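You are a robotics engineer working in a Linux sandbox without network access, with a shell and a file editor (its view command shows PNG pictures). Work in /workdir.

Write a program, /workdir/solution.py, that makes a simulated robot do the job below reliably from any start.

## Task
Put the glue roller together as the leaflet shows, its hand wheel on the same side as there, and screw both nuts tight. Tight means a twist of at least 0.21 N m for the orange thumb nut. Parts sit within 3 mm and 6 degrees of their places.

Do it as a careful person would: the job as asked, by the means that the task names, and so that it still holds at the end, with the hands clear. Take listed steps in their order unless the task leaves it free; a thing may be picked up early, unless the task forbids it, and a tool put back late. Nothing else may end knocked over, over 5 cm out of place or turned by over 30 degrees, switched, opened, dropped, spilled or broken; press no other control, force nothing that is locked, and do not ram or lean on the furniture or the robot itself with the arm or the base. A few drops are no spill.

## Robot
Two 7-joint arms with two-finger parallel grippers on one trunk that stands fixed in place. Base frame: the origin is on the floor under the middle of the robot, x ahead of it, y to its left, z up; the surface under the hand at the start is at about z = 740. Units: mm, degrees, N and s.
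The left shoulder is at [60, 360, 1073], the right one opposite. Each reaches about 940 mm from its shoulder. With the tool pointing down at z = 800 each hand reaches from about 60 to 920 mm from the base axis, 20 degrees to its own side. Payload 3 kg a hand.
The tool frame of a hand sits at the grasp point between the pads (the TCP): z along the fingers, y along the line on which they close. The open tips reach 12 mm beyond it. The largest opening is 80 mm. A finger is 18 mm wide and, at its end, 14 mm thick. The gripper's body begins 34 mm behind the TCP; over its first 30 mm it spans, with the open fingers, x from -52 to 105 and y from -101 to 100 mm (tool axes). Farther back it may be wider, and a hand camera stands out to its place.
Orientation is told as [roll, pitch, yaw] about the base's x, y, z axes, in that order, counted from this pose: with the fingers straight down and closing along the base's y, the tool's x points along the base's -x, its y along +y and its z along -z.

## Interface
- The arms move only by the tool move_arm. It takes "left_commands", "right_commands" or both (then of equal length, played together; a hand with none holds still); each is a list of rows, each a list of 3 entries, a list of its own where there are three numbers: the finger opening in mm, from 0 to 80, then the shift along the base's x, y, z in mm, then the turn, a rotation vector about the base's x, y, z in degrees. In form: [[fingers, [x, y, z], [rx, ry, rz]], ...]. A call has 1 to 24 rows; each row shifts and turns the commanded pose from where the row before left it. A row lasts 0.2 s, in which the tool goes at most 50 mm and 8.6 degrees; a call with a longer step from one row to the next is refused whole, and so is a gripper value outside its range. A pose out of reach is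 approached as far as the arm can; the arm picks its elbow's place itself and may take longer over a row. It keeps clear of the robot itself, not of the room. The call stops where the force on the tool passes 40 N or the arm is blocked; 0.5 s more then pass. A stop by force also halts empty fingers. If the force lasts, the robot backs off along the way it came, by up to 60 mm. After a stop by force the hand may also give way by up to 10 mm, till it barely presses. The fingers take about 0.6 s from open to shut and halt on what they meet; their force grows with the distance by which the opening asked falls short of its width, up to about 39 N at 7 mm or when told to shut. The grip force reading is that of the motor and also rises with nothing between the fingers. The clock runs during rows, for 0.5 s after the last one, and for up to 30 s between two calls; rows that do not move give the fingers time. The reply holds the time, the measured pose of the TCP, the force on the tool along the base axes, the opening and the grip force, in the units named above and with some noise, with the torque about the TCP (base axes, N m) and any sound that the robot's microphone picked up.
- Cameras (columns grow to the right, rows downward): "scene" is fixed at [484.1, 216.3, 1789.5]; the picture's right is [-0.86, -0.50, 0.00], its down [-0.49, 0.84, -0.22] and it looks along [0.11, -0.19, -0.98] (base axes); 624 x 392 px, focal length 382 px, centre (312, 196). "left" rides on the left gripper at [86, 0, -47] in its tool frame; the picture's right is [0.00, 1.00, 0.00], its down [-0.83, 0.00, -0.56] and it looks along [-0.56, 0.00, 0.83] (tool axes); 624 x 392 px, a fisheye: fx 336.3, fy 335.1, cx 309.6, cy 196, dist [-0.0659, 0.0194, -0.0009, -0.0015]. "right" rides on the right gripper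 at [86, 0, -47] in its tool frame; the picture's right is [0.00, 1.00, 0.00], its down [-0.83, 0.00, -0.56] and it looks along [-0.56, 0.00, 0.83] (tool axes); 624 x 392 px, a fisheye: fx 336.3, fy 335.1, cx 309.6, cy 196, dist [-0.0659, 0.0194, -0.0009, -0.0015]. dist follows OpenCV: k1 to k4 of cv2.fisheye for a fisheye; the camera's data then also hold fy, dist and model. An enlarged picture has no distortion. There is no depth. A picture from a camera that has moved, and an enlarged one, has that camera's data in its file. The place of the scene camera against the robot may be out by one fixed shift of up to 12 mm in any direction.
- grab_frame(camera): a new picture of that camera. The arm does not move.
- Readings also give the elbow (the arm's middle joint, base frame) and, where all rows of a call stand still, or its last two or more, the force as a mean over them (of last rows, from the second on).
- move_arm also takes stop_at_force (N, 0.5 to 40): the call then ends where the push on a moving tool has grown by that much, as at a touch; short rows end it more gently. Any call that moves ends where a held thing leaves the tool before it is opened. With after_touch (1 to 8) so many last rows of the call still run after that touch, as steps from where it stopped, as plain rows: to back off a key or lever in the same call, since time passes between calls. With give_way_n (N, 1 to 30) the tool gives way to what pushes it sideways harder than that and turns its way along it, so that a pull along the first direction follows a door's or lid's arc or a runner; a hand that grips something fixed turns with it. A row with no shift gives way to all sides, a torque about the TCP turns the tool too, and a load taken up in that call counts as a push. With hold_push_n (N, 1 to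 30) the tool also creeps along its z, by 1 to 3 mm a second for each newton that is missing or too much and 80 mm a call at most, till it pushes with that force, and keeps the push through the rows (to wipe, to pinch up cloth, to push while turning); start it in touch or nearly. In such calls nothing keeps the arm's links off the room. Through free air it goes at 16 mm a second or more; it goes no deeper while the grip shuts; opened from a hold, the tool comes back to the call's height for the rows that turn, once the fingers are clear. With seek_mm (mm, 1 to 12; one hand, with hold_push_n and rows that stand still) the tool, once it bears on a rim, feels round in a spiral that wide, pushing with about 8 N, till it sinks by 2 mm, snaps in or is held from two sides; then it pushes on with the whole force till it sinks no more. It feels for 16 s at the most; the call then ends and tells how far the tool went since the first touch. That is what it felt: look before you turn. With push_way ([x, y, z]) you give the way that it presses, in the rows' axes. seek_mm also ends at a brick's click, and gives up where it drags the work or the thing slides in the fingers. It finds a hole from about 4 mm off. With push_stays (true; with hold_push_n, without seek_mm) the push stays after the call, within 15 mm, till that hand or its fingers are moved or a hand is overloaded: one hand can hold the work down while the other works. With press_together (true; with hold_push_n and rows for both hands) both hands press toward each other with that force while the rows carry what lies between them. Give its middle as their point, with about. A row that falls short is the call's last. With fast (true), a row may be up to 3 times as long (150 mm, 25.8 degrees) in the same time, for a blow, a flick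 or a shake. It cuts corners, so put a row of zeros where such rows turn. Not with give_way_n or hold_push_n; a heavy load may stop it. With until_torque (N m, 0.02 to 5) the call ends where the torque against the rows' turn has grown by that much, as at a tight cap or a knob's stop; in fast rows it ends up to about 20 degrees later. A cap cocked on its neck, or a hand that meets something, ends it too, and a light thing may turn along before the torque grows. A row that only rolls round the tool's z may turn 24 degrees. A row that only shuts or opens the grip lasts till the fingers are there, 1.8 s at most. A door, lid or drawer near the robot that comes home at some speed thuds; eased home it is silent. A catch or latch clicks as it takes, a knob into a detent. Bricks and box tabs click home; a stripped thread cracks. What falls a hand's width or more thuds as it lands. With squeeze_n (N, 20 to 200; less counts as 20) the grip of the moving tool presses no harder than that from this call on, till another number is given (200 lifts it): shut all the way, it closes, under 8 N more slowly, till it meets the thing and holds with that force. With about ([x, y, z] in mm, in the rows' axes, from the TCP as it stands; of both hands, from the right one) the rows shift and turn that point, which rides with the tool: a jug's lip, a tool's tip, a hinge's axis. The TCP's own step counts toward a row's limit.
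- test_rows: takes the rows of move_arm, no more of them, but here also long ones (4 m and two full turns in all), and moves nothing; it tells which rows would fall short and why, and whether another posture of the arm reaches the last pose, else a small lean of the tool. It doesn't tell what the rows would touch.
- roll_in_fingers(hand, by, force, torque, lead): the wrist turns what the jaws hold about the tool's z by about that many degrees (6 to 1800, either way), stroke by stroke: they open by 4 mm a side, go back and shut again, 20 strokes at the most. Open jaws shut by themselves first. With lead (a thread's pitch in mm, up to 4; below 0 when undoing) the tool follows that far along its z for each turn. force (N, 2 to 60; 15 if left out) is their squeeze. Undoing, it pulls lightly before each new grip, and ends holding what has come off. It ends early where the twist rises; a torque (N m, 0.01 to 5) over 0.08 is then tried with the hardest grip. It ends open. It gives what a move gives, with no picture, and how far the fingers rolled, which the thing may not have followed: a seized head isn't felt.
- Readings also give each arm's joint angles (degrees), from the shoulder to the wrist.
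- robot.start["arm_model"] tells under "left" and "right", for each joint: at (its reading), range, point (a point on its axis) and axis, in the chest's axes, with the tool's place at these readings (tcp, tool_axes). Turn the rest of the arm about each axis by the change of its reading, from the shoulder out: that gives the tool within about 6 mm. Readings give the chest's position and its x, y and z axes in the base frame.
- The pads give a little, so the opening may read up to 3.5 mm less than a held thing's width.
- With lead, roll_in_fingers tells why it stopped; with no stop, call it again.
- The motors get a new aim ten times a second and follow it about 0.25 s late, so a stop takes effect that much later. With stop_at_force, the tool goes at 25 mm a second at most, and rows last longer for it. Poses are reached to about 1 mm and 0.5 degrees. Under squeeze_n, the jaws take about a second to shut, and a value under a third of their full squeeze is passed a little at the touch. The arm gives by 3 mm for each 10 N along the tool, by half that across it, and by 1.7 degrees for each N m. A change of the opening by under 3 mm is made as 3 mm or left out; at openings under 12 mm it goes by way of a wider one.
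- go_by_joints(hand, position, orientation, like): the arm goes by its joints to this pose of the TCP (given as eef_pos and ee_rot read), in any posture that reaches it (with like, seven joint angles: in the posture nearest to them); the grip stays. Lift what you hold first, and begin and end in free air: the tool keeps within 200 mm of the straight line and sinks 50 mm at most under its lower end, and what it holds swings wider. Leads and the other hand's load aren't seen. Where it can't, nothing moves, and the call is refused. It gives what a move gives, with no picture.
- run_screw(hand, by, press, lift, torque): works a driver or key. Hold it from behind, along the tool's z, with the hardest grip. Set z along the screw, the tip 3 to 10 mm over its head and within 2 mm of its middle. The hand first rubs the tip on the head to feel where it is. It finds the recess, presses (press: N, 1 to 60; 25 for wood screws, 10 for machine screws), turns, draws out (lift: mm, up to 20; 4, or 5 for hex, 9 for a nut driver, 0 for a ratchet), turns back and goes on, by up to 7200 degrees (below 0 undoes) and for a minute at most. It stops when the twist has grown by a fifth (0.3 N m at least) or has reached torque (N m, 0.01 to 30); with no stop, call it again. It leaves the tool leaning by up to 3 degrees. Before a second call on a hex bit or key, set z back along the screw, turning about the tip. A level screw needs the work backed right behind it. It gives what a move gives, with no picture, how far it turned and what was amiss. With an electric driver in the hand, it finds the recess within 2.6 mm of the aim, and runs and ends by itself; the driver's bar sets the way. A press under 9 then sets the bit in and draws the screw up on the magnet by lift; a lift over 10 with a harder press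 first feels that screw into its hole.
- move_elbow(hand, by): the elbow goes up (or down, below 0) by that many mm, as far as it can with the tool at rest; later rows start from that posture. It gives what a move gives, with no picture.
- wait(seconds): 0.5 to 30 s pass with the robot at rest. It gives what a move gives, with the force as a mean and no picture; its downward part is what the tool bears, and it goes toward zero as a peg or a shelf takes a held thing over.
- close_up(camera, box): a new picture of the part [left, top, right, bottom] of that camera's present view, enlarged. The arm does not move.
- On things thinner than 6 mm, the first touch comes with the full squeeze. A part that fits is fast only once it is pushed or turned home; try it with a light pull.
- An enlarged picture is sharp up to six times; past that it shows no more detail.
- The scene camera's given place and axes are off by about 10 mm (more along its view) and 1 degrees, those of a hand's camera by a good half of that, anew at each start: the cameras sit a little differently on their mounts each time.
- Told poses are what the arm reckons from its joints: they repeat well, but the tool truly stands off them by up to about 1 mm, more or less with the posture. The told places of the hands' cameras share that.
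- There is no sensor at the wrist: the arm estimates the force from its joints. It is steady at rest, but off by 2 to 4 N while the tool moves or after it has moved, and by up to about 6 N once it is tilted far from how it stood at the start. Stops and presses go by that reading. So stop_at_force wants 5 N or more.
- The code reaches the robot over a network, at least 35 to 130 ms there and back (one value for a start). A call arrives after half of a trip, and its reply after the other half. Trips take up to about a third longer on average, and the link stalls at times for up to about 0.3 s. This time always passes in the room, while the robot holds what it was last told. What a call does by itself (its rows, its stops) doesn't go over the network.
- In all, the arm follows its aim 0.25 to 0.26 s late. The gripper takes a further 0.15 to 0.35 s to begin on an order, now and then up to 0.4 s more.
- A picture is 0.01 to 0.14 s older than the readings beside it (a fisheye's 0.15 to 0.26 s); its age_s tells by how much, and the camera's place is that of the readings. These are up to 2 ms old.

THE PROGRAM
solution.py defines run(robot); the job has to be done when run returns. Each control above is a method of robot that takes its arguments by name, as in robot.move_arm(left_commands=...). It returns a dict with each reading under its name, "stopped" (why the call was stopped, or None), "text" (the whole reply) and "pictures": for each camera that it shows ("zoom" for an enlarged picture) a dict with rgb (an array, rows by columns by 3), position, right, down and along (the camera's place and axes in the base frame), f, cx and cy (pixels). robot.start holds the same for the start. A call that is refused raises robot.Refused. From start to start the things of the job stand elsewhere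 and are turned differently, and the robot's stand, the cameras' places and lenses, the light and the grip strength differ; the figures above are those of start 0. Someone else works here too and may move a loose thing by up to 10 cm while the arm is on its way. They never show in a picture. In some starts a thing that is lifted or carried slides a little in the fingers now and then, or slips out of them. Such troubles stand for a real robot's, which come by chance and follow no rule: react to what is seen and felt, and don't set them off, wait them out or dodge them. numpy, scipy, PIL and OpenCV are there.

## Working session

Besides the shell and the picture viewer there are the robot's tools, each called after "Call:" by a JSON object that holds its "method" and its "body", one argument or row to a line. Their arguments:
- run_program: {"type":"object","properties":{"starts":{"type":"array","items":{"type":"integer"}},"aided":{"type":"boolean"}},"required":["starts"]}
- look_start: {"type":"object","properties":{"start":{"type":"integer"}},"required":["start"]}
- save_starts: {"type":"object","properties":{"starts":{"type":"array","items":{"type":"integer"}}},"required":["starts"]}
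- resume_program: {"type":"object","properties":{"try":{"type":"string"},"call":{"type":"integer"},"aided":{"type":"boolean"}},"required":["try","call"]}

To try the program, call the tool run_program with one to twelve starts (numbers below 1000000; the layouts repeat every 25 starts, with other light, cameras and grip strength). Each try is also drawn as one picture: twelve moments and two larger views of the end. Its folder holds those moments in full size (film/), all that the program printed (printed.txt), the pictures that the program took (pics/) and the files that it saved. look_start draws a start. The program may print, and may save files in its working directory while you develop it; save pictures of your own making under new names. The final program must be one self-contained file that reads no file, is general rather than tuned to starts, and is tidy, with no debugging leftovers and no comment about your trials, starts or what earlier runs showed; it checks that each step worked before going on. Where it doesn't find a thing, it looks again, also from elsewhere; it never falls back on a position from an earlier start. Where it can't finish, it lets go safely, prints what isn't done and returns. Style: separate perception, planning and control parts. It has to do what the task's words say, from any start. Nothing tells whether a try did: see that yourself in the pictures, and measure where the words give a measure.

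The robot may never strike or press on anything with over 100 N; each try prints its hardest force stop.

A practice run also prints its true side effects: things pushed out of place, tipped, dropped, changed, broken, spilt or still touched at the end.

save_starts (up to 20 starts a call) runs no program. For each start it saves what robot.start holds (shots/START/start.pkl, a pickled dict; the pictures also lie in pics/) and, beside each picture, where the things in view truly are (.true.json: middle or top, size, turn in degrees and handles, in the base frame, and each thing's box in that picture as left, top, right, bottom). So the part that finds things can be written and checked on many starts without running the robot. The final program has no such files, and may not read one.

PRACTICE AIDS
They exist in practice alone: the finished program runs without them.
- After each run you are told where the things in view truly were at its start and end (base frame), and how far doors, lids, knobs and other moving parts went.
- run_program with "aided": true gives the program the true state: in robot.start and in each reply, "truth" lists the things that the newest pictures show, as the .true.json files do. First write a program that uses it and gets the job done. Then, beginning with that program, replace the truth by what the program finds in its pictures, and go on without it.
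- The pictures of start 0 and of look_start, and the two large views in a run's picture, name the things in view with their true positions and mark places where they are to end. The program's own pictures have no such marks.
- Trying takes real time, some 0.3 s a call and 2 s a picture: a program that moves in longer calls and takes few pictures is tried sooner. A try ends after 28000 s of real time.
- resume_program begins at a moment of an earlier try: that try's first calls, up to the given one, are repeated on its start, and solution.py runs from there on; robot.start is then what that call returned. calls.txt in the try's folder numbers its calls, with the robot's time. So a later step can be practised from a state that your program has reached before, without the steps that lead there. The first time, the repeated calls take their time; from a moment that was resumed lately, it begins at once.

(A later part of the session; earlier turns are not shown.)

```bash
cd /workdir && cat src/32_grasps.py src/40_control.py
```

```text
# ======================================================================================
# Planning: a grasp that suits both the place where a part lies and the place where it goes
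# ======================================================================================
PAD = np.array([(x, 0, z) for x in np.arange(-8.5, 9) for z in np.arange(-4.5, FINGER_TIP)])
CAMERA_PLACE = np.array([86.0, 0.0, -47.0])
HOVER = 40.0
AMPLE_ROOM = 5.0
MOST_LEVERAGE = 185.0
NEAR_EDGE = 545.0
EASY_REACH, FULL_REACH = 750.0, 815.0


@dataclass(eq=False)
class Grasp:
    """The tool's pose in the part's frame, the part's width there, and a cost for how unsure the hold is."""
    tool: np.ndarray
    width: float
    cost: float = 0.0
    rough: bool = False

    def squared(self):
        """The same grasp with the pads flat on the part's faces, as they are once they press."""
        across, point = self.tool[:3, 1], self.tool[:3, 3]
        return Grasp(pose(point) @ align(across, np.round(across)) @ pose(-point) @ self.tool, self.width)


@dataclass(eq=False)
class Site:
    """The poses that a part has or may get, their costs, and what the hand has to allow for there."""
    poses: np.ndarray
    obstacles: Obstacles
    spares: tuple
    costs: np.ndarray = 0.0
    falls: tuple = (0.0,)
    most_lean: float = 65.0
    least_room: float = 1.2


@dataclass(eq=False)
class Stance:
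    """How the hand takes a part or lets it go: the part's resting pose, and the fingers' opening."""
    cost: float
    tool: np.ndarray
    rest: np.ndarray
    opening: float
    fall: float


@dataclass(eq=False)
class Transfer:
    cost: float
    arm: "Arm"
    grasp: Grasp
    take: Stance
    leave: Stance


@lru_cache(maxsize=None)
def grasps_of(kind, sliding=False):
    grasps = []
    for grip in kind.handles if sliding else kind.grips:
        flips = (1,) if any(apply(twin, grip.axis) @ grip.axis < -0.99 for twin in kind.twins) else (1, -1)
        boxes = np.array(grip.boxes, float)
        low, high = boxes[:, 0].min(0), boxes[:, 1].max(0)
        width = (high - low) @ grip.axis
        hand = hand_solids(width + 4, width + 4)
        for angle, offset, bite, flip in itertools.product(grip.angles, grip.offsets, grip.bites, flips):
            along, across = apply(turn(grip.axis, angle), -EX if grip.axis[2] else -EZ), flip * grip.axis
            through = (low + high) / 2 + offset * np.cross(grip.axis, along)
            slanted = np.abs(along) > 1e-6
            entry = ((np.where(along > 0, low, high) - through)[slanted] / along[slanted]).max()
            tool = pose(through + (entry + bite - FINGER_TIP) * along,
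                        np.array([np.cross(across, along), across, along]).T)
            pad = apply(tool, PAD)
            within = (pad[:, None] >= boxes[:, 0]) & (pad[:, None] <= boxes[:, 1]) | (grip.axis > 0)
            contact = pad[within.all(2).any(1)]
            cloud = apply(inverse(tool), kind.shape.solids.cloud)
            from_camera = np.linalg.norm(cloud - CAMERA_PLACE, axis=1).min()
            if len(contact) >= 30 and hand.clearance(cloud, 2) > 1 and (from_camera > 20 or kind.stands):
                lever = np.cross(contact.mean(0) - kind.balance * EX, EZ) @ grip.axis
                grasps.append(Grasp(tool, width, 150 / len(contact) + (kind.weight * lever / 60) ** 2
                                    + abs(offset) / 40 + (25 / from_camera) ** 2))
    return grasps


def rough_grasps(thing):
    """Grasps from any side, to which a small part turns itself: for fishing it out of a tight spot.
    They stop short of its middle only where it is as wide there."""
    cloud, grasps = apply(thing.pose, thing.solids.cloud) - thing.centre, []
    for yaw, lean, bite in itertools.product(range(0, 360, 10), range(-48, 49, 12), (6, 10, 15)):
        tool = turn(EZ, yaw) @ turn(EY, lean) @ DOWN
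        across, up = cloud @ tool[:3, 1], cloud[:, 2]
        tips, width = max(up.max() - bite, up.min() + 1.5) - apply(tool, PAD)[:, 2].min(), np.ptp(across)
        for short in (0, 8, 16, 24)[:1 + 3 * (abs(lean) > 20)]:
            tool[:3, 3] = (across.min() + width / 2) * tool[:3, 1] + tips * EZ - short * unit(tool[:3, 2] * (1, 1, 0))
            x, y, z = apply(inverse(tool), cloud).T
            pinched = y[(np.abs(x) < 8) & (z < FINGER_TIP - 3)]
            if width < FULL_OPENING - 7 and (not short or len(pinched) and np.ptp(pinched) > width - 2):
                grasps.append(Grasp(inverse(thing.pose) @ pose(thing.centre) @ tool, width,
                                    width / 8 + 15 / bite + short / 6, True))
    return grasps


def makeshift_grasps(thing):
    """For a roller, the handles that are near enough to its balance to lift it by; else rough grasps."""
    kind = thing.kind
    if not kind.rolls:
        return rough_grasps(thing)
    return [grasp for grasp in grasps_of(kind, sliding=True)
            if kind.weight * abs(grasp.tool[0, 3] - kind.balance) < MOST_LEVERAGE]


def wary_of(tried, kind, grasps):
    """The grasps, made dearer the more of the tried ones came from the same side."""
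    tools = np.array(kind.twins) @ np.reshape([grasp.tool for grasp in tried], (-1, 1, 4, 4))

    def repeats(grasp):
        along, across = (tools[..., :3, axis] @ grasp.tool[:3, axis] for axis in (2, 1))
        return ((along > 0.97) & (np.abs(across) > 0.97)).any(1).sum()

    return [replace(grasp, cost=grasp.cost + repeats(grasp) ** 2) for grasp in grasps]


def backed_off(tool, by):
    """The pose that far back, on the steepest line that runs along the pads."""
    across = tool[:3, 1]
    return pose(by * unit(EZ - across[2] * across)) @ tool


def rough_costs(arm, site, grasps):
    """For each grasp and each of a site's poses: what the arm's posture and the hand's lean cost."""
    tools = site.poses[None] @ np.array([grasp.tool for grasp in grasps])[:, None]
    leans = np.degrees(np.arccos(np.clip(-tools[..., 2, 2], -1, 1)))
    costs, able = np.full(leans.shape, np.inf), leans < site.most_lean
    heights = tools[able][:, 2] @ np.insert(hand_solids(0, 0).corners, 3, 1, axis=1).T
    able[able] = heights.min(1, initial=np.inf) > TABLE_TOP
    costs[able] = arm.kinematics.postures(tools[able]).cost + (leans[able] / 30) ** 2
    return costs + site.costs


def best_stance(arm, site, grasp, rough, bound=np.inf):
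    """The cheapest way, under the bound, for the hand to come to or leave a site with this grasp."""
    def hand(spare):
        return hand_solids(round(grasp.width), round(min(grasp.width + spare, FULL_OPENING)))

    extras = sorted((fall / 12 + 8 / spare, fall, spare) for fall in site.falls for spare in site.spares)
    best = None
    for k in np.argsort(rough)[:14]:
        lowest_tool = site.poses[k] @ grasp.tool
        if rough[k] + extras[0][0] >= bound or site.obstacles.room(
                hand(min(site.spares)), shift(z=max(site.falls)) @ lowest_tool, 2) < site.least_room:
            continue
        for extra, fall, spare in extras:
            if rough[k] + extra < bound:
                tool, bodies = shift(z=fall) @ lowest_tool, [(hand(spare), np.eye(4))]
                way = [tool, backed_off(tool, 12), backed_off(tool, HOVER), raised(backed_off(tool, HOVER), bodies)]
                room = site.obstacles.way_room(arm.kinematics, way, bodies, AMPLE_ROOM)
                cost = rough[k] + extra + 4 / room - 4 / AMPLE_ROOM if room >= site.least_room else np.inf
                if cost < bound:
                    best, bound = Stance(cost, tool, site.poses[k], min(grasp.width + spare, FULL_OPENING), fall), cost
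    return best


def plan_leaving(arm, grasp, target):
    """How to leave a part that is held already; it seldom sits quite as planned, so the limits are wider."""
    site = replace(target, least_room=0.4, most_lean=1.15 * target.most_lean)
    return best_stance(arm, site, grasp, rough_costs(arm, site, [grasp])[0])


def plan_transfer(arms, grasps, source, target):
    """The best arm and grasp to take a part from one site to another, or None."""
    options = []
    for arm, first in itertools.product(arms, range(0, len(grasps), 100)):
        batch = grasps[first:first + 100]
        here, there = rough_costs(arm, source, batch), rough_costs(arm, target, batch)
        options += [(grasp.cost + a.min() + b.min(), arm, grasp, a, b) for grasp, a, b in zip(batch, here, there)]
    best, bound = None, np.inf
    for floor, arm, grasp, here, there in sorted(options, key=lambda option: option[0]):
        if floor + 1 >= bound:
            break
        take = best_stance(arm, source, grasp, here, bound - grasp.cost - there.min())
        leave = take and best_stance(arm, target, grasp, there, bound - grasp.cost - take.cost)
        if leave:
            best = Transfer(grasp.cost + take.cost + leave.cost, arm, grasp, take, leave)
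            bound = 0.95 * best.cost
    return best


def plan_stroke(arm, obstacles):
    """Poses for a clockwise turn of the hand, in small steps, that passes through its present pose."""
    for back in (50, 75, 25, 100, 0):
        stroke = [arm.aim @ turn(EZ, angle - back) for angle in range(0, 105, 5)]
        if obstacles.way_room(arm.kinematics, stroke[::2], [(hand_solids(28, 44), np.eye(4))], 2) > 0:
            return stroke
    return None


def lying_site(thing, others):
    return Site(thing.pose @ np.array(thing.kind.twins), Obstacles(others), (18, 12, 7))


def seat_site(step, frame, others):
    return Site(frame.pose @ step.seat @ np.array(step.kind.twins), Obstacles(others), (10, 6),
                falls=tuple(np.unique(np.linspace(0, step.fall, 7))), most_lean=4.0 if step.kind is NUT else 50.0)


class Relief:
    """The table from above: how high things stand on it."""
    CELL, LOW, HIGH = 2.0, np.array([400.0, -700.0]), np.array([1200.0, 700.0])

    def __init__(self, things):
        self.heights = np.zeros(((self.HIGH - self.LOW) / self.CELL).astype(int), np.float32)
        bodies = [apply(thing.pose, body) for thing in things for body in thing.solids.bodies]
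        for body in sorted(bodies, key=lambda body: body[:, 2].max()):
            outline = cv2.convexHull(np.stack(self.cells(body)[::-1], -1))
            cv2.fillConvexPoly(self.heights, outline, float(body[:, 2].max() - TABLE_TOP))
        self.heights[:int((NEAR_EDGE - self.LOW[0]) / self.CELL)] = -1

    def keep_between(self, things):
        """Trust the table's top only between these things, which stand on it."""
        corners = np.vstack([apply(thing.pose, thing.solids.corners) for thing in things])
        between = cv2.fillConvexPoly(np.zeros(self.heights.shape, np.uint8),
                                     cv2.convexHull(np.stack(self.cells(corners)[::-1], -1)), 1)
        self.heights[between == 0] = -1

    def cells(self, points):
        index = np.clip(np.round((points[..., :2] - self.LOW) / self.CELL), 0, np.array(self.heights.shape) - 1)
        return tuple(np.moveaxis(index.astype(np.int32), -1, 0))

    def margins(self, free):
        """For each cell, the distance to the nearest one that is not free."""
        return self.CELL * cv2.distanceTransform(free.astype(np.uint8), cv2.DIST_L2, 5)


def free_spots(radius, others, shoulders):
    """A few level places with room for that radius, within reach of those shoulders, and the cost of each."""
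    relief = Relief(others)
    relief.keep_between([other for other in others if other.kind.stands])
    spots = np.array([(*spot, TABLE_TOP) for spot in grid((NEAR_EDGE, -500), (860, 500), 12)])
    cells, costs = relief.cells(spots), np.full(len(spots), np.inf)
    for level in (0, BOARD_THICKNESS):
        spare = relief.margins(np.abs(relief.heights - level) < 0.5)[cells] - 0.8 * radius
        spots[spare > 0, 2], costs[spare > 0] = TABLE_TOP + level, 8 / spare[spare > 0]
    for height, wanted in ((12, 45), (60, 110)):
        costs += 3 * np.maximum(1 - (relief.margins(relief.heights < height)[cells] - radius) / wanted, 0)
    for shoulder in shoulders:
        costs += np.maximum(np.linalg.norm(spots[:, :2] - shoulder[:2], axis=1) - 720, 0) / 12
    chosen = []
    for k in np.argsort(costs)[:np.isfinite(costs).sum()]:
        if len(chosen) < 6 and all(np.linalg.norm(spots[k] - spots[other]) > 55 for other in chosen):
            chosen.append(k)
    return [(spots[k], costs[k]) for k in chosen]


def ways_to_rest(kind):
    """Groups of turns, best first: upright, tipped so that the part rights itself, on a side, or nearly so."""
    def tipped(place, share):
        size = np.ptp(apply(place, kind.shape.solids.corners), axis=0)
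        tips = share * np.degrees(np.arctan2(size[:2], size[2]))
        return [turn(axis, side * tip) @ place for axis, tip in zip((EY, EX), tips) for side in (-1, 1)]

    level = np.eye(4)
    if kind.rolls:
        return [[level]]
    sides = [align(up, EZ) for up in (EX, -EX, EY, -EY) if np.abs(up) @ kind.shape.solids.high < 31]
    return [[level], tipped(level, 0.45), tipped(level, 0.8), sides,
            [place for side in sides for place in tipped(side, 0.5)]]


def resting_sites(kind, groups, others, shoulders, falls=(0.0, 3.0)):
    """For each group of turns, the free places where a part may be put down like that."""
    shape, obstacles = kind.shape, Obstacles(others)
    spots = free_spots(min(shape.radius, 62), others, shoulders)
    for turns in groups:
        poses, costs = [], []
        for (spot, cost), tilt, yaw in itertools.product(spots, turns, range(0, 360, 30)):
            place = turn(EZ, yaw) @ pose(rotation=tilt[:3, :3]) @ pose(-shape.centre)
            place = pose(spot - EZ * apply(place, shape.solids.corners)[:, 2].min()) @ place
            if not kind.rolls or obstacles.room(shape.solids, shift(z=8) @ place, 8) > 7:
                poses.append(place)
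                costs.append(cost)
        if poses:
            yield Site(np.array(poses), obstacles, (10, 6), np.array(costs), falls)


def plan_restaging(arms, thing, others, seat, tried):
    """A transfer that turns a part toward upright, else one that brings it to a freer place; and its site.
    If the nearer arm hardly reaches the part's seat, that place is one from which the other can take over."""
    kind, source = thing.kind, lying_site(thing, others)
    shoulders = [nearest(arms, thing.centre).kinematics.shoulder]
    if np.linalg.norm(seat[:2, 3] - shoulders[0][:2]) > FULL_REACH - 25:
        shoulders.append(nearest(arms, seat[:3, 3]).kinematics.shoulder)
    options = [(grasps_of(kind), ways_to_rest(kind) + [[thing.pose]]), (makeshift_grasps(thing), [[thing.pose]])]
    for grasps, groups in options:
        for site in resting_sites(kind, groups, others, shoulders):
            if transfer := plan_transfer(arms, wary_of(tried, kind, grasps), source, site):
                return transfer, site
    return None


def ways_into_the_open(arm, thing, site):
    """Level moves that take a part to where it can be lifted, away from tall things or nearer to the arm,
    best first. A roller may graze something on the way, as it swings aside."""
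    obstacles, relief = site.obstacles, Relief(site.obstacles.things)
    margins = relief.margins((relief.heights >= 0) & (relief.heights < 12))
    grasps = sorted(grasps_of(thing.kind), key=lambda grasp: grasp.cost)[:40]

    def merit(move):
        spot, there = thing.centre + move, replace(site, poses=pose(move) @ site.poses, least_room=2.0)
        liftable = any(best_stance(arm, there, *option) for option in zip(grasps, rough_costs(arm, there, grasps)))
        return (100 * liftable + min(margins[relief.cells(spot)], 80)
                - max(np.linalg.norm((spot - arm.kinematics.shoulder)[:2]) - EASY_REACH, 0))

    def rooms(move):
        return np.array([some.room(thing.solids, pose(move + 3 * EZ) @ thing.pose, 2)
                         for some in (obstacles, obstacles.firm)])

    least, present, moves = rooms(np.zeros(3)) - (5 if thing.kind.rolls else 1), merit(np.zeros(3)), []
    for x, y in circle((0, 0), 1, 24):
        line = np.outer((6, 12, 20, 30, 40, 50, 60, 70, 80), (x, y, 0))
        moves += itertools.takewhile(lambda move: all(rooms(move) > least), line)
    merits = np.array([merit(move) for move in moves])
    return [moves[k] for k in np.argsort(-merits) if merits[k] > present + 5]


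def holds_for_towing(arms, thing, site, tried):
    """Arms, grasps and stances for taking a roller by some piece of it that is free, best first."""
    grasps = wary_of(tried, thing.kind, grasps_of(thing.kind, sliding=True))
    holds = [(arm, grasp, best_stance(arm, site, grasp, rough))
             for arm in arms for grasp, rough in zip(grasps, rough_costs(arm, site, grasps))]
    return sorted((hold for hold in holds if hold[2]), key=lambda hold: hold[1].cost + hold[2].cost)


def holds_for_raking(arms, thing, site):
    """Arms and stances, with no grasp, in which the shut fingers press on a part's top."""
    top, bodies = apply(thing.pose, thing.solids.corners)[:, 2].max(), [(hand_solids(0, 0), np.eye(4))]
    for lean, yaw, arm in itertools.product((0, -15, 15, -26, 26, -36, 36, -52, 52), range(0, 360, 15), arms):
        tool = (shift(*thing.centre[:2], top - 2) @ turn(EZ, yaw) @ turn(EY, lean) @ DOWN
                @ shift(9 * np.sign(lean), 0, -FINGER_TIP))
        if site.obstacles.way_room(arm.kinematics, [tool, shift(z=17) @ tool, raised(tool, bodies)], bodies, 3) > 2:
            yield arm, None, Stance(0.0, tool, thing.pose, 0.0, 0.0)


def plan_sliding(arms, thing, others, tried):
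    """For a part that can't be lifted where it lies: an arm, its grasp and stance, and a move that draws it out."""
    site = lying_site(thing, others)
    holds = holds_for_towing(arms, thing, site, tried) if thing.kind.rolls else holds_for_raking(arms, thing, site)
    moves = ways_into_the_open(nearest(arms, thing.centre), thing, site)
    for move, (arm, grasp, stance) in itertools.product(moves[:60], itertools.islice(holds, 25)):
        bodies = [(hand_solids(round(stance.opening), round(stance.opening)), np.eye(4))]
        way = [pose(share * move) @ stance.tool for share in (0.25, 0.5, 0.75, 1)]
        way += [backed_off(way[-1], HOVER), raised(backed_off(way[-1], HOVER), bodies)]
        if site.obstacles.way_room(arm.kinematics, way, bodies, 3) > site.least_room:
            return arm, grasp, stance, move
    return None


def refuges(arm, others):
    """Sites for getting rid of a held part, best first; a roller goes back to where it lay."""
    kind, shoulders = arm.load.kind, [arm.kinematics.shoulder]
    origin = [Site(arm.origin @ np.array(kind.twins), Obstacles(others), (10, 6), falls=(0.0, 3.0))]
    yield from origin * kind.rolls
    yield from resting_sites(kind, ways_to_rest(kind), others, shoulders)
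    yield from origin
    yield from resting_sites(kind, [[DOWN @ inverse(arm.grasp.tool)]], others, shoulders, (0.0, 4.0, 8.0, 16.0))


# ======================================================================================
# Control: one arm's moves, grip and pictures
# ======================================================================================
class Setback(Exception):
    """A step did not work out; it may be tried again after a new look."""


class Hopeless(Exception):
    """The job can't be finished."""


class Arm:
    """Keeps the pose that the arm was last told (aim), what it reads, and what it holds."""

    def __init__(self, robot, side):
        self.robot, self.side = robot, side
        start = robot.start
        chest = pose(start["chest position"], np.array(start["chest axes"]).T)
        self.kinematics = Kinematics(start["arm_model"][side], chest)
        self.read(start)
        self.aim, self.opening, self.first_joints = self.tool, min(self.gap, FULL_OPENING), self.joints
        self.camera = Camera(start["pictures"][side], self.tool)
        self.load, self.grasp, self.origin = None, None, None

    def read(self, reply):
        def value(name):
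            return np.array(reply[f"{self.side}_{name}"], float)

        rotation = Rotation.from_euler("xyz", value("ee_rot"), degrees=True).as_matrix()
        self.tool = pose(value("eef_pos"), rotation) @ DOWN
        self.gap, self.force, self.moment = float(value("finger_gap")), value("contact_force"), value("moment")
        self.joints = value("joint angles")
        self.stopped, self.report, self.steady = reply["stopped"], reply["text"], False

    @property
    def hand(self):
        return hand_solids(round(self.gap), round(self.gap))

    @property
    def wound_up(self):
        return abs(self.joints[2]) > 40

    def bodies(self):
        return [(self.hand, np.eye(4))] + ([(self.load.solids, inverse(self.grasp.tool))] if self.load else [])

    def _call(self, control, **arguments):
        try:
            self.read(getattr(self.robot, control)(**arguments))
        except self.robot.Refused as refusal:
            raise Setback(f"{control} was refused: {refusal}") from refusal

    def _send(self, rows, **options):
        """Play rows; False if the arm stopped or fell short."""
        self._call("move_arm", **{f"{self.side}_commands": rows}, **options)
        return not self.stopped and "out of reach" not in self.report

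    def follow(self, way, step=45.0, **options):
        """Go through these poses in rows of at most `step` mm; False if the arm did not get there."""
        rows = []
        for goal in way:
            start = self.aim
            distance, angle = difference(start, goal)
            count = int(max(distance / step, angle / 8.3)) + 1
            for share in np.arange(1, count + 1) / count:
                between = blend(start, goal, share)
                move = (between[:3, 3] - self.aim[:3, 3]).round(1)
                spin = rotation_vector(between @ inverse(self.aim))
                rows.append([self.opening, move.tolist(), spin.tolist()])
                self.aim = pose(self.aim[:3, 3] + move, between[:3, :3])
        for first in range(0, len(rows), 24):
            if not self._send(rows[first:first + 24], **options):
                self.aim = self.tool
                return False
        return True

    def feel_to(self, goal, step=5.0, force=12.0):
        """Go there slowly; False at a touch. The force is only estimated, so a stop counts if it comes twice."""
        return any(self.follow([goal], step, stop_at_force=float(force)) for _ in range(2))

    def feel_for_seat(self):
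        """With the held part on a rim: circle, pressing lightly, till it slips in; give how far it sank."""
        level = self.tool[2, 3]
        self._send([[self.opening, [0, 0, 0], [0, 0, 0]]] * 3, hold_push_n=8.0, seek_mm=3.0, push_way=[0, 0, -1])
        self.aim = self.tool
        return level - self.tool[2, 3]

    def set_fingers(self, opening):
        self.opening = float(np.clip(opening, 0, FULL_OPENING))
        self._send([[self.opening, [0, 0, 0], [0, 0, 0]]])

    def holds(self):
        return self.load is not None and -4.5 < self.gap - self.grasp.width < 3

    def check_hold(self):
        if not self.holds():
            raise Setback(f"the {self.load.kind.name} is no longer held as it was")

    def screw(self, **options):
        self._call("roll_in_fingers", hand=self.side, **options)
        self.aim, self.opening = self.tool, min(self.gap, FULL_OPENING)

    def raise_elbow(self):
        """The elbow drifts aside from move to move, and the plans count on it being up."""
        if abs(self.joints[2]) > 15:
            self._call("move_elbow", hand=self.side, by=200)

    def unwind_to(self, goal):
        """In free air: go there by the joints, into a posture like the first one."""
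        angles = Rotation.from_matrix((goal @ DOWN)[:3, :3]).as_euler("xyz", degrees=True)
        self._call("go_by_joints", hand=self.side, position=goal[:3, 3].tolist(), orientation=angles.tolist(),
                   like=self.first_joints.tolist())
        self.aim = self.tool

    def settle(self):
        if not self.steady:
            self.read(self.robot.wait(seconds=0.5))
            self.steady = True

    def photograph(self, point, radius):
        """An enlarged picture of what lies within the radius round a point."""
        self.settle()
        view = self.tool @ self.camera.mount @ self.camera.correction
        seen = apply(inverse(view), point)
        middle = np.clip(self.camera.pixels(seen), 30, PICTURE_SIZE - 30)
        half = max(50.0, self.camera.focal[0] * np.arctan(radius / np.linalg.norm(seen)))
        box = np.r_[np.maximum(middle - half, 0), np.minimum(middle + half, PICTURE_SIZE)]
        shot = self.robot.close_up(camera=self.side, box=box.astype(int).tolist())["pictures"]["zoom"]
        self.camera.note(shot, self.tool)
        return Picture(shot, self.camera, self.hand)
```

```bash
cd /workdir && cat src/50_survey.py
```

```text
# ======================================================================================
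# The bench: what is known to be where, and the looks that keep that true
# ======================================================================================
WORK_AREA = np.array([(490.0, -570.0), (990.0, 570.0)])
PARTS = [step.kind for step in STEPS]
BOARDS = (ROLLER_BOARD, BEARING_BOARD)
MOST_ODDNESS = 2.0


def oddness(patch, kind):
    """How unlike that kind of part a patch is: 0 at best, inf for the wrong colour. Glare may leave
    only a sliver of orange, so its size tells less."""
    sides = np.sort(kind.shape.solids.high - kind.shape.solids.low)
    usual = sides[1] * sides[2] * (0.6 if kind.rolls else 0.9)
    if patch.colour == kind.colour or {patch.colour, kind.colour} == {"gold", "orange"}:
        weight = 0.55 if patch.colour == "orange" else 1.0
        return weight * abs(np.log(patch.area / usual)) + (patch.colour != kind.colour)
    return np.inf


class Bench:
    def __init__(self, robot):
        self.arms = [Arm(robot, "left"), Arm(robot, "right")]
        self.things = []
        self.overviews = []
        self.survey_eyes = {}
        self.last_seen = {}

    def all_of(self, *kinds):
        return [thing for thing in self.things if thing.kind in kinds]

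    @property
    def frame(self):
        return self.all_of(FRAME)[0]

    def others(self, *left_out):
        held = [arm.load for arm in self.arms]
        return [thing for thing in self.things if thing not in left_out and thing not in held]

    def nearest_arm(self, point):
        return nearest(self.arms, point)

    def missing(self):
        return [kind for kind in dict.fromkeys(PARTS) if len(self.all_of(kind)) < PARTS.count(kind)]

    def forget(self, thing):
        """Take a part's place as unknown, so that it will be looked for."""
        if thing in self.things and not thing.step:
            self.things.remove(thing)
            self.last_seen[thing.kind] = thing.centre

    def parts_for(self, step):
        """The part that is at a step's seat, or else the loose ones of its kind."""
        if step.kind in self.missing():
            self.seek(step)
        things = self.all_of(step.kind)
        things = [thing for thing in things if thing.step is step] or [thing for thing in things if not thing.step]
        if not things:
            raise Hopeless(f"the {step.kind.name} is nowhere to be seen")
        return things

    def seek(self, step):
        """Look for a missing part: at its seat if it got that far, round its last place, then all over."""
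        kind, seat, areas = step.kind, self.frame.pose @ step.seat, [WORK_AREA] * 4
        if kind in self.last_seen:
            spot = np.clip(self.last_seen[kind][:2], WORK_AREA[0] + 80, WORK_AREA[1] - 80)
            areas = [(spot - 135, spot + 135)] * 2 + areas
            if np.linalg.norm(spot - apply(seat, kind.shape.centre)[:2]) < 25:
                thing = Thing(kind, seat)
                if self.inspect(self.nearest_arm(spot), thing, step) > FAIR_SCORE:
                    self.things.append(thing)
        for area in areas:
            if kind in self.missing():
                self.identify([patch for arm in sorted(self.arms, key=self.is_parked)
                               for patch in self.patches_in(self.look_over(arm, *area))])

    def set_frame(self, place):
        move = on_table(place) @ inverse(self.frame.pose)
        for thing in self.things:
            if thing.step or thing.kind is FRAME:
                thing.pose = move @ thing.pose

    @staticmethod
    def rest_pose(arm):
        x, y, _ = arm.kinematics.shoulder
        return shift(x + 390, y + 160 * np.sign(y), TABLE_TOP + 310) @ DOWN

    def is_parked(self, arm):
        return difference(arm.aim, self.rest_pose(arm))[0] < 20

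    def park(self, arm):
        """Take a hand out of the way; if no route is found, straight up and from there by the joints."""
        rest = self.rest_pose(arm)
        if self.is_parked(arm):
            return
        if plan_route(arm, Obstacles(self.others()), rest):
            self._travel(arm, rest)
        elif not arm.follow([shift(z=max(rest[2, 3] - arm.aim[2, 3], 0)) @ arm.aim], 25):
            raise Setback(f"the {arm.side} hand could not rise")
        if arm.wound_up or not self.is_parked(arm):
            arm.unwind_to(rest)

    def travel(self, arm, goal):
        """Bring the tool to the goal, with the other arm out of the way."""
        for other in self.arms:
            if other is not arm:
                self.park(other)
        self._travel(arm, goal)

    def _travel(self, arm, goal):
        arm.aim = arm.tool
        way = plan_route(arm, Obstacles(self.others()), goal)
        if way is None:
            raise Setback("no free way leads there")
        arrived = arm.follow(way, 35.0)
        failure = arm.stopped or "out of reach"
        arm.raise_elbow()
        if not arrived:
            raise Setback(f"the {arm.side} arm was stopped on its way: {failure}")
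        if difference(arm.aim, goal)[0] > 0.5 and not arm.feel_to(goal):
            raise Setback(f"the {arm.side} hand met something on its way down")

    def go_and_see(self, arm, point, radius, distance, drawback, blockers=()):
        """Go where the camera sees round the point; False if there is no such place."""
        obstacles = Obstacles(self.others())
        tool = plan_view(arm, obstacles, Obstacles(blockers), point, 0.5 * radius, distance, drawback)
        if tool is None:
            tool = plan_view(arm, obstacles, Obstacles([]), point, 0.2 * radius, distance, drawback)
        if tool is not None:
            self.travel(arm, tool)
        return tool is not None

    def first_look(self, *kinds):
        """Find the leaflet or the frame, with the hand higher than anything on the table."""
        found = {}
        for (ahead, aside), arm in itertools.product(((560, 70), (500, 200), (620, 0)), self.arms):
            side = np.sign(arm.kinematics.shoulder[1])
            self.travel(arm, shift(ahead, side * aside, TABLE_TOP + 320) @ turn(EZ, -side * aside / 8)
                        @ turn(EY, -20) @ DOWN)
            picture = arm.photograph(np.array([830, 0, TABLE_TOP + 20]), 290)
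            reds = sorted(colour_patches(picture, ["red"], height=TABLE_TOP + 30), key=lambda patch: -patch.area)
            places = {FRAME: [seed for red in reds[:2] for seed in grid(red.centre[:2] - 72, red.centre[:2] + 72, 48)],
                      LEAFLET: grid((800, -300), (1150, 300), 36)}
            for kind in kinds:
                if places[kind] and kind not in found:
                    match = search(kind, places[kind], [picture], 24, blockers=[Thing(*item) for item in found.items()])
                    if match.score > GOOD_SCORE and match.seen > 0.3:
                        found[kind] = on_table(match.pose)
                        self.overviews = [picture] if kind is LEAFLET else self.overviews
            if len(found) == len(kinds):
                return found
        raise Setback(f"the {' or the '.join(kind.name for kind in kinds)} is not to be seen")

    def measure_frame(self, arm, count):
        """Look at the frame from several sides, which also tells how the camera sits on the hand."""
        pictures, sightings, blockers = [], [], self.others(self.frame)
        views = itertools.cycle([((0, -18, 50), 135, 320), ((-45, 0, 85), 90, 175), ((45, 0, 85), 90, 175)])
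        for spot, radius, distance in itertools.islice(views, count):
            point = apply(self.frame.pose, spot)
            eyes = [picture.eye for picture in pictures]
            if self.go_and_see(arm, point, 0.7 * radius, distance, partial(sameness, point, eyes)):
                picture = arm.photograph(point, radius)
                match = search(FRAME, [self.frame.centre], [picture], 18, blockers=blockers)
                if match.score > GOOD_SCORE and same_pose(FRAME, match.pose, self.frame.pose, 45, 15):
                    pictures.append(picture)
                    sightings.append(match.pose)
        match = calibrate(pictures, sightings, blockers) if len(pictures) > 1 else None
        if match is None or match.score <= GOOD_SCORE:
            raise Setback("the frame is not where it was")
        self.set_frame(match.pose)
        if not arm.camera.cast.any():
            arm.camera.cast = colour_cast(pictures, self.frame, blockers)

    def check_frame(self):
        """Make sure of the frame's place, and find it anew if it has been moved."""
        try:
            self.measure_frame(self.nearest_arm(self.frame.centre), 3)
        except Setback:
            self.set_frame(self.first_look(FRAME)[FRAME])
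            self.measure_frame(self.nearest_arm(self.frame.centre), 3)

    def see_frame(self, picture, blockers=()):
        """The frame's pose as this picture shows it or, if too little of it shows, as last seen."""
        frame = self.frame
        match = best_fit(FRAME, [frame.pose], [picture], ON_TABLE, self.others(frame) + list(blockers), (1, 4))
        unmoved = same_pose(FRAME, match.pose, frame.pose, 2, 1)
        if match.seen > 0.1 and match.score > (POOR_SCORE if unmoved else GOOD_SCORE):
            self.set_frame(match.pose)
            return match.pose
        if match.seen > 0.3:
            raise Setback("the frame is not where it was")
        return frame.pose

    def inspect(self, arm, thing, step):
        """Look for a part at its seat or on the way in, from a second side unless it plainly sits there.
        Note where it is, and give the score of the fit."""
        kind, others, pictures = thing.kind, self.others(thing), []

        def drawback(eye):
            eyes = [picture.eye for picture in pictures]
            return hidden_share(thing, Obstacles(others), eye) + sameness(thing.centre, eyes, eye)

        while not thing.step and len(pictures) < 2:
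            if not self.go_and_see(arm, thing.centre, 0, 230, drawback):
                raise Setback(f"the {kind.name} can't be looked at")
            pictures.append(arm.photograph(thing.centre, kind.shape.radius + 45))
            seat = self.see_frame(pictures[-1]) @ step.seat
            match = fit_at_seat(step, seat, pictures, others)
            if match.score > GOOD_SCORE:
                thing.pose = slid_over(kind, match.pose, seat, pictures[0].eye) if len(pictures) == 1 else match.pose
                if sits_at(kind, thing.pose, seat):
                    thing.step, thing.pose = step, thing.pose if kind is NUT else self.frame.pose @ step.seat
        return match.score

    def photograph_patch(self, arm, patch, waiting, count, distance, earlier=()):
        """Get that many pictures of a patch, and on the way of the waiting ones that show well."""
        tall = self.all_of(FRAME, LEAFLET) if patch.colour else []
        while len(patch.pictures) < count:
            eyes = list(earlier) + [picture.eye for picture in patch.pictures]
            drawback = partial(sameness, patch.centre, eyes)
            if not self.go_and_see(arm, patch.centre, patch.radius, distance, drawback, tall):
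                return
            eye = (arm.tool @ arm.camera.mount)[:3, 3]
            for other in [patch] + waiting:
                sight = eye - other.centre
                if other is patch or (
                        len(other.pictures) < count and np.linalg.norm(sight) < 1.35 * distance
                        and angle_between(sight, EZ) < 52
                        and all(angle_between(sight, picture.eye - other.centre) > 28 for picture in other.pictures)
                        and in_sight(arm, arm.tool, other.centre, 0.7 * other.radius, Obstacles(tall))):
                    other.pictures.append(arm.photograph(other.centre, other.radius))

    def look_over(self, arm, low, high):
        """Photograph this arm's share of a rectangle of the table, tile by tile, from a new side each time."""
        tiles = [Patch(None, np.r_[middle, TABLE_TOP + 10], 0, 165) for middle in grid(low, high, 270)
                 if self.nearest_arm(middle) is arm]
        for k, tile in enumerate(tiles):
            eyes = self.survey_eyes.setdefault(tuple(np.round(tile.centre / 100)), [])
            self.photograph_patch(arm, tile, [] if eyes else tiles[k + 1:], 1, 320, eyes)
            eyes += [picture.eye for picture in tile.pictures]
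        return [tile for tile in tiles if tile.pictures]

    def find_furniture(self, arm, pictures):
        leaflet = self.all_of(LEAFLET)[0]
        self.overviews += pictures
        match = search(LEAFLET, [leaflet.centre], self.overviews, 24, blockers=self.others(leaflet))
        if match.score > GOOD_SCORE:
            leaflet.pose = on_table(match.pose)
        if all(self.nearest_arm(board.centre) is not arm for board in self.all_of(*BOARDS)):
            seeds = [seed for seed in grid(WORK_AREA[0] + 90, WORK_AREA[1] - 90, 60) if self.nearest_arm(seed) is arm]
            matches = {kind: search(kind, seeds, pictures, 30) for kind in BOARDS if not self.all_of(kind)}
            kind = max(matches, key=lambda kind: matches[kind].evidence, default=None)
            if kind and matches[kind].score > 0.35:
                self.things.append(Thing(kind, on_table(matches[kind].pose)))

    def patches_in(self, tiles):
        colours = sorted({kind.colour for kind in PARTS})
        return [patch for tile in tiles for patch in colour_patches(tile.pictures[0], colours, self.others())
                if np.abs(patch.centre - tile.centre).max() < tile.radius
                and (patch.centre[:2] > WORK_AREA[0]).all() and (patch.centre[:2] < WORK_AREA[1]).all()]

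    def explained(self, patch):
        return any(thing.solids.distance(apply(inverse(thing.pose), patch.centre[None]))[0] < 10
                   or np.linalg.norm(thing.centre - patch.centre) < 18
                   for thing in self.all_of(*PARTS) if thing in self.others())

    def survey(self):
        self.things = [Thing(*item) for item in self.first_look(FRAME, LEAFLET).items()]
        for again in (False, True):
            patches = []
            for arm in self.arms if self.missing() else ():
                if not again:
                    self.measure_frame(arm, 6)
                if tiles := self.look_over(arm, *WORK_AREA):
                    self.find_furniture(arm, [tile.pictures[0] for tile in tiles])
                    patches += self.patches_in(tiles)
            self.identify(patches)
        return True

    def identify(self, found):
        """Find out which missing parts the patches are, the likeliest ones first."""
        patches = []
        for patch in sorted(found, key=lambda patch: -patch.area):
            if not any(other.colour == patch.colour and np.linalg.norm(other.centre - patch.centre) < 20
                       for other in patches):
                patch.radius = 1.15 * patch.radius + 30
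                patches.append(patch)

        def least_oddness(patch):
            return min([oddness(patch, kind) for kind in self.missing()], default=np.inf)

        doubtful = []
        for limit, arm in itertools.product((0.7, MOST_ODDNESS), sorted(self.arms, key=self.is_parked)):
            while mine := sorted([patch for patch in patches if least_oddness(patch) < limit
                                  and self.nearest_arm(patch.centre) is arm and not self.explained(patch)],
                                 key=lambda patch: (-len(patch.pictures), least_oddness(patch))):
                patches.remove(mine[0])
                self.photograph_patch(arm, mine[0], mine[1:], 2, 290)
                doubtful += self.recognise(arm, mine[0])
                mine[0].pictures.clear()
        for _, thing in sorted(doubtful, key=lambda guess: -guess[0]):
            if thing.kind in self.missing() and Obstacles(self.others()).admit(thing.kind, thing.pose):
                self.things.append(thing)

    def recognise(self, arm, patch):
        """Note the missing part that a patch turns out to be. If that is in doubt even after a second look,
        give the guesses with their merits instead."""
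        kinds = [kind for kind in self.missing() if oddness(patch, kind) < MOST_ODDNESS]
        obstacles, guesses = Obstacles(self.others()), []
        for second_look in (False, True):
            if len(patch.pictures) < 2:
                break
            matches = {kind: search(kind, [patch.centre], patch.pictures, 56 if kind.rolls else 24,
                                    (0, 7, 14) if kind.rolls else (0, BOARD_THICKNESS), self.others(),
                                    partial(obstacles.bear, kind))
                       for kind in kinds}
            kinds = sorted((kind for kind in kinds if matches[kind].score > 0.35 and matches[kind].tint > 0.15),
                           key=lambda kind: -matches[kind].score)
            for kind in kinds:
                match = matches[kind]
                merit = match.score - 0.16 * (not obstacles.bear(kind, match.pose))
                thing = Thing(kind, obstacles.rested(kind, match.pose))
                if match.seen > 0.6 and merit > SURE_SCORE:
                    self.things.append(thing)
                    return []
                if match.seen > 0.3 and merit > FAIR_SCORE:
                    guesses.append((merit, thing))
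            if not kinds or second_look:
                break
            eyes = [picture.eye for picture in patch.pictures]
            centre = apply(matches[kinds[0]].pose, kinds[0].shape.centre)
            patch = Patch(patch.colour, centre, patch.area, kinds[0].shape.radius + 25)
            self.photograph_patch(arm, patch, [], 2, 250, eyes)
        return guesses
```

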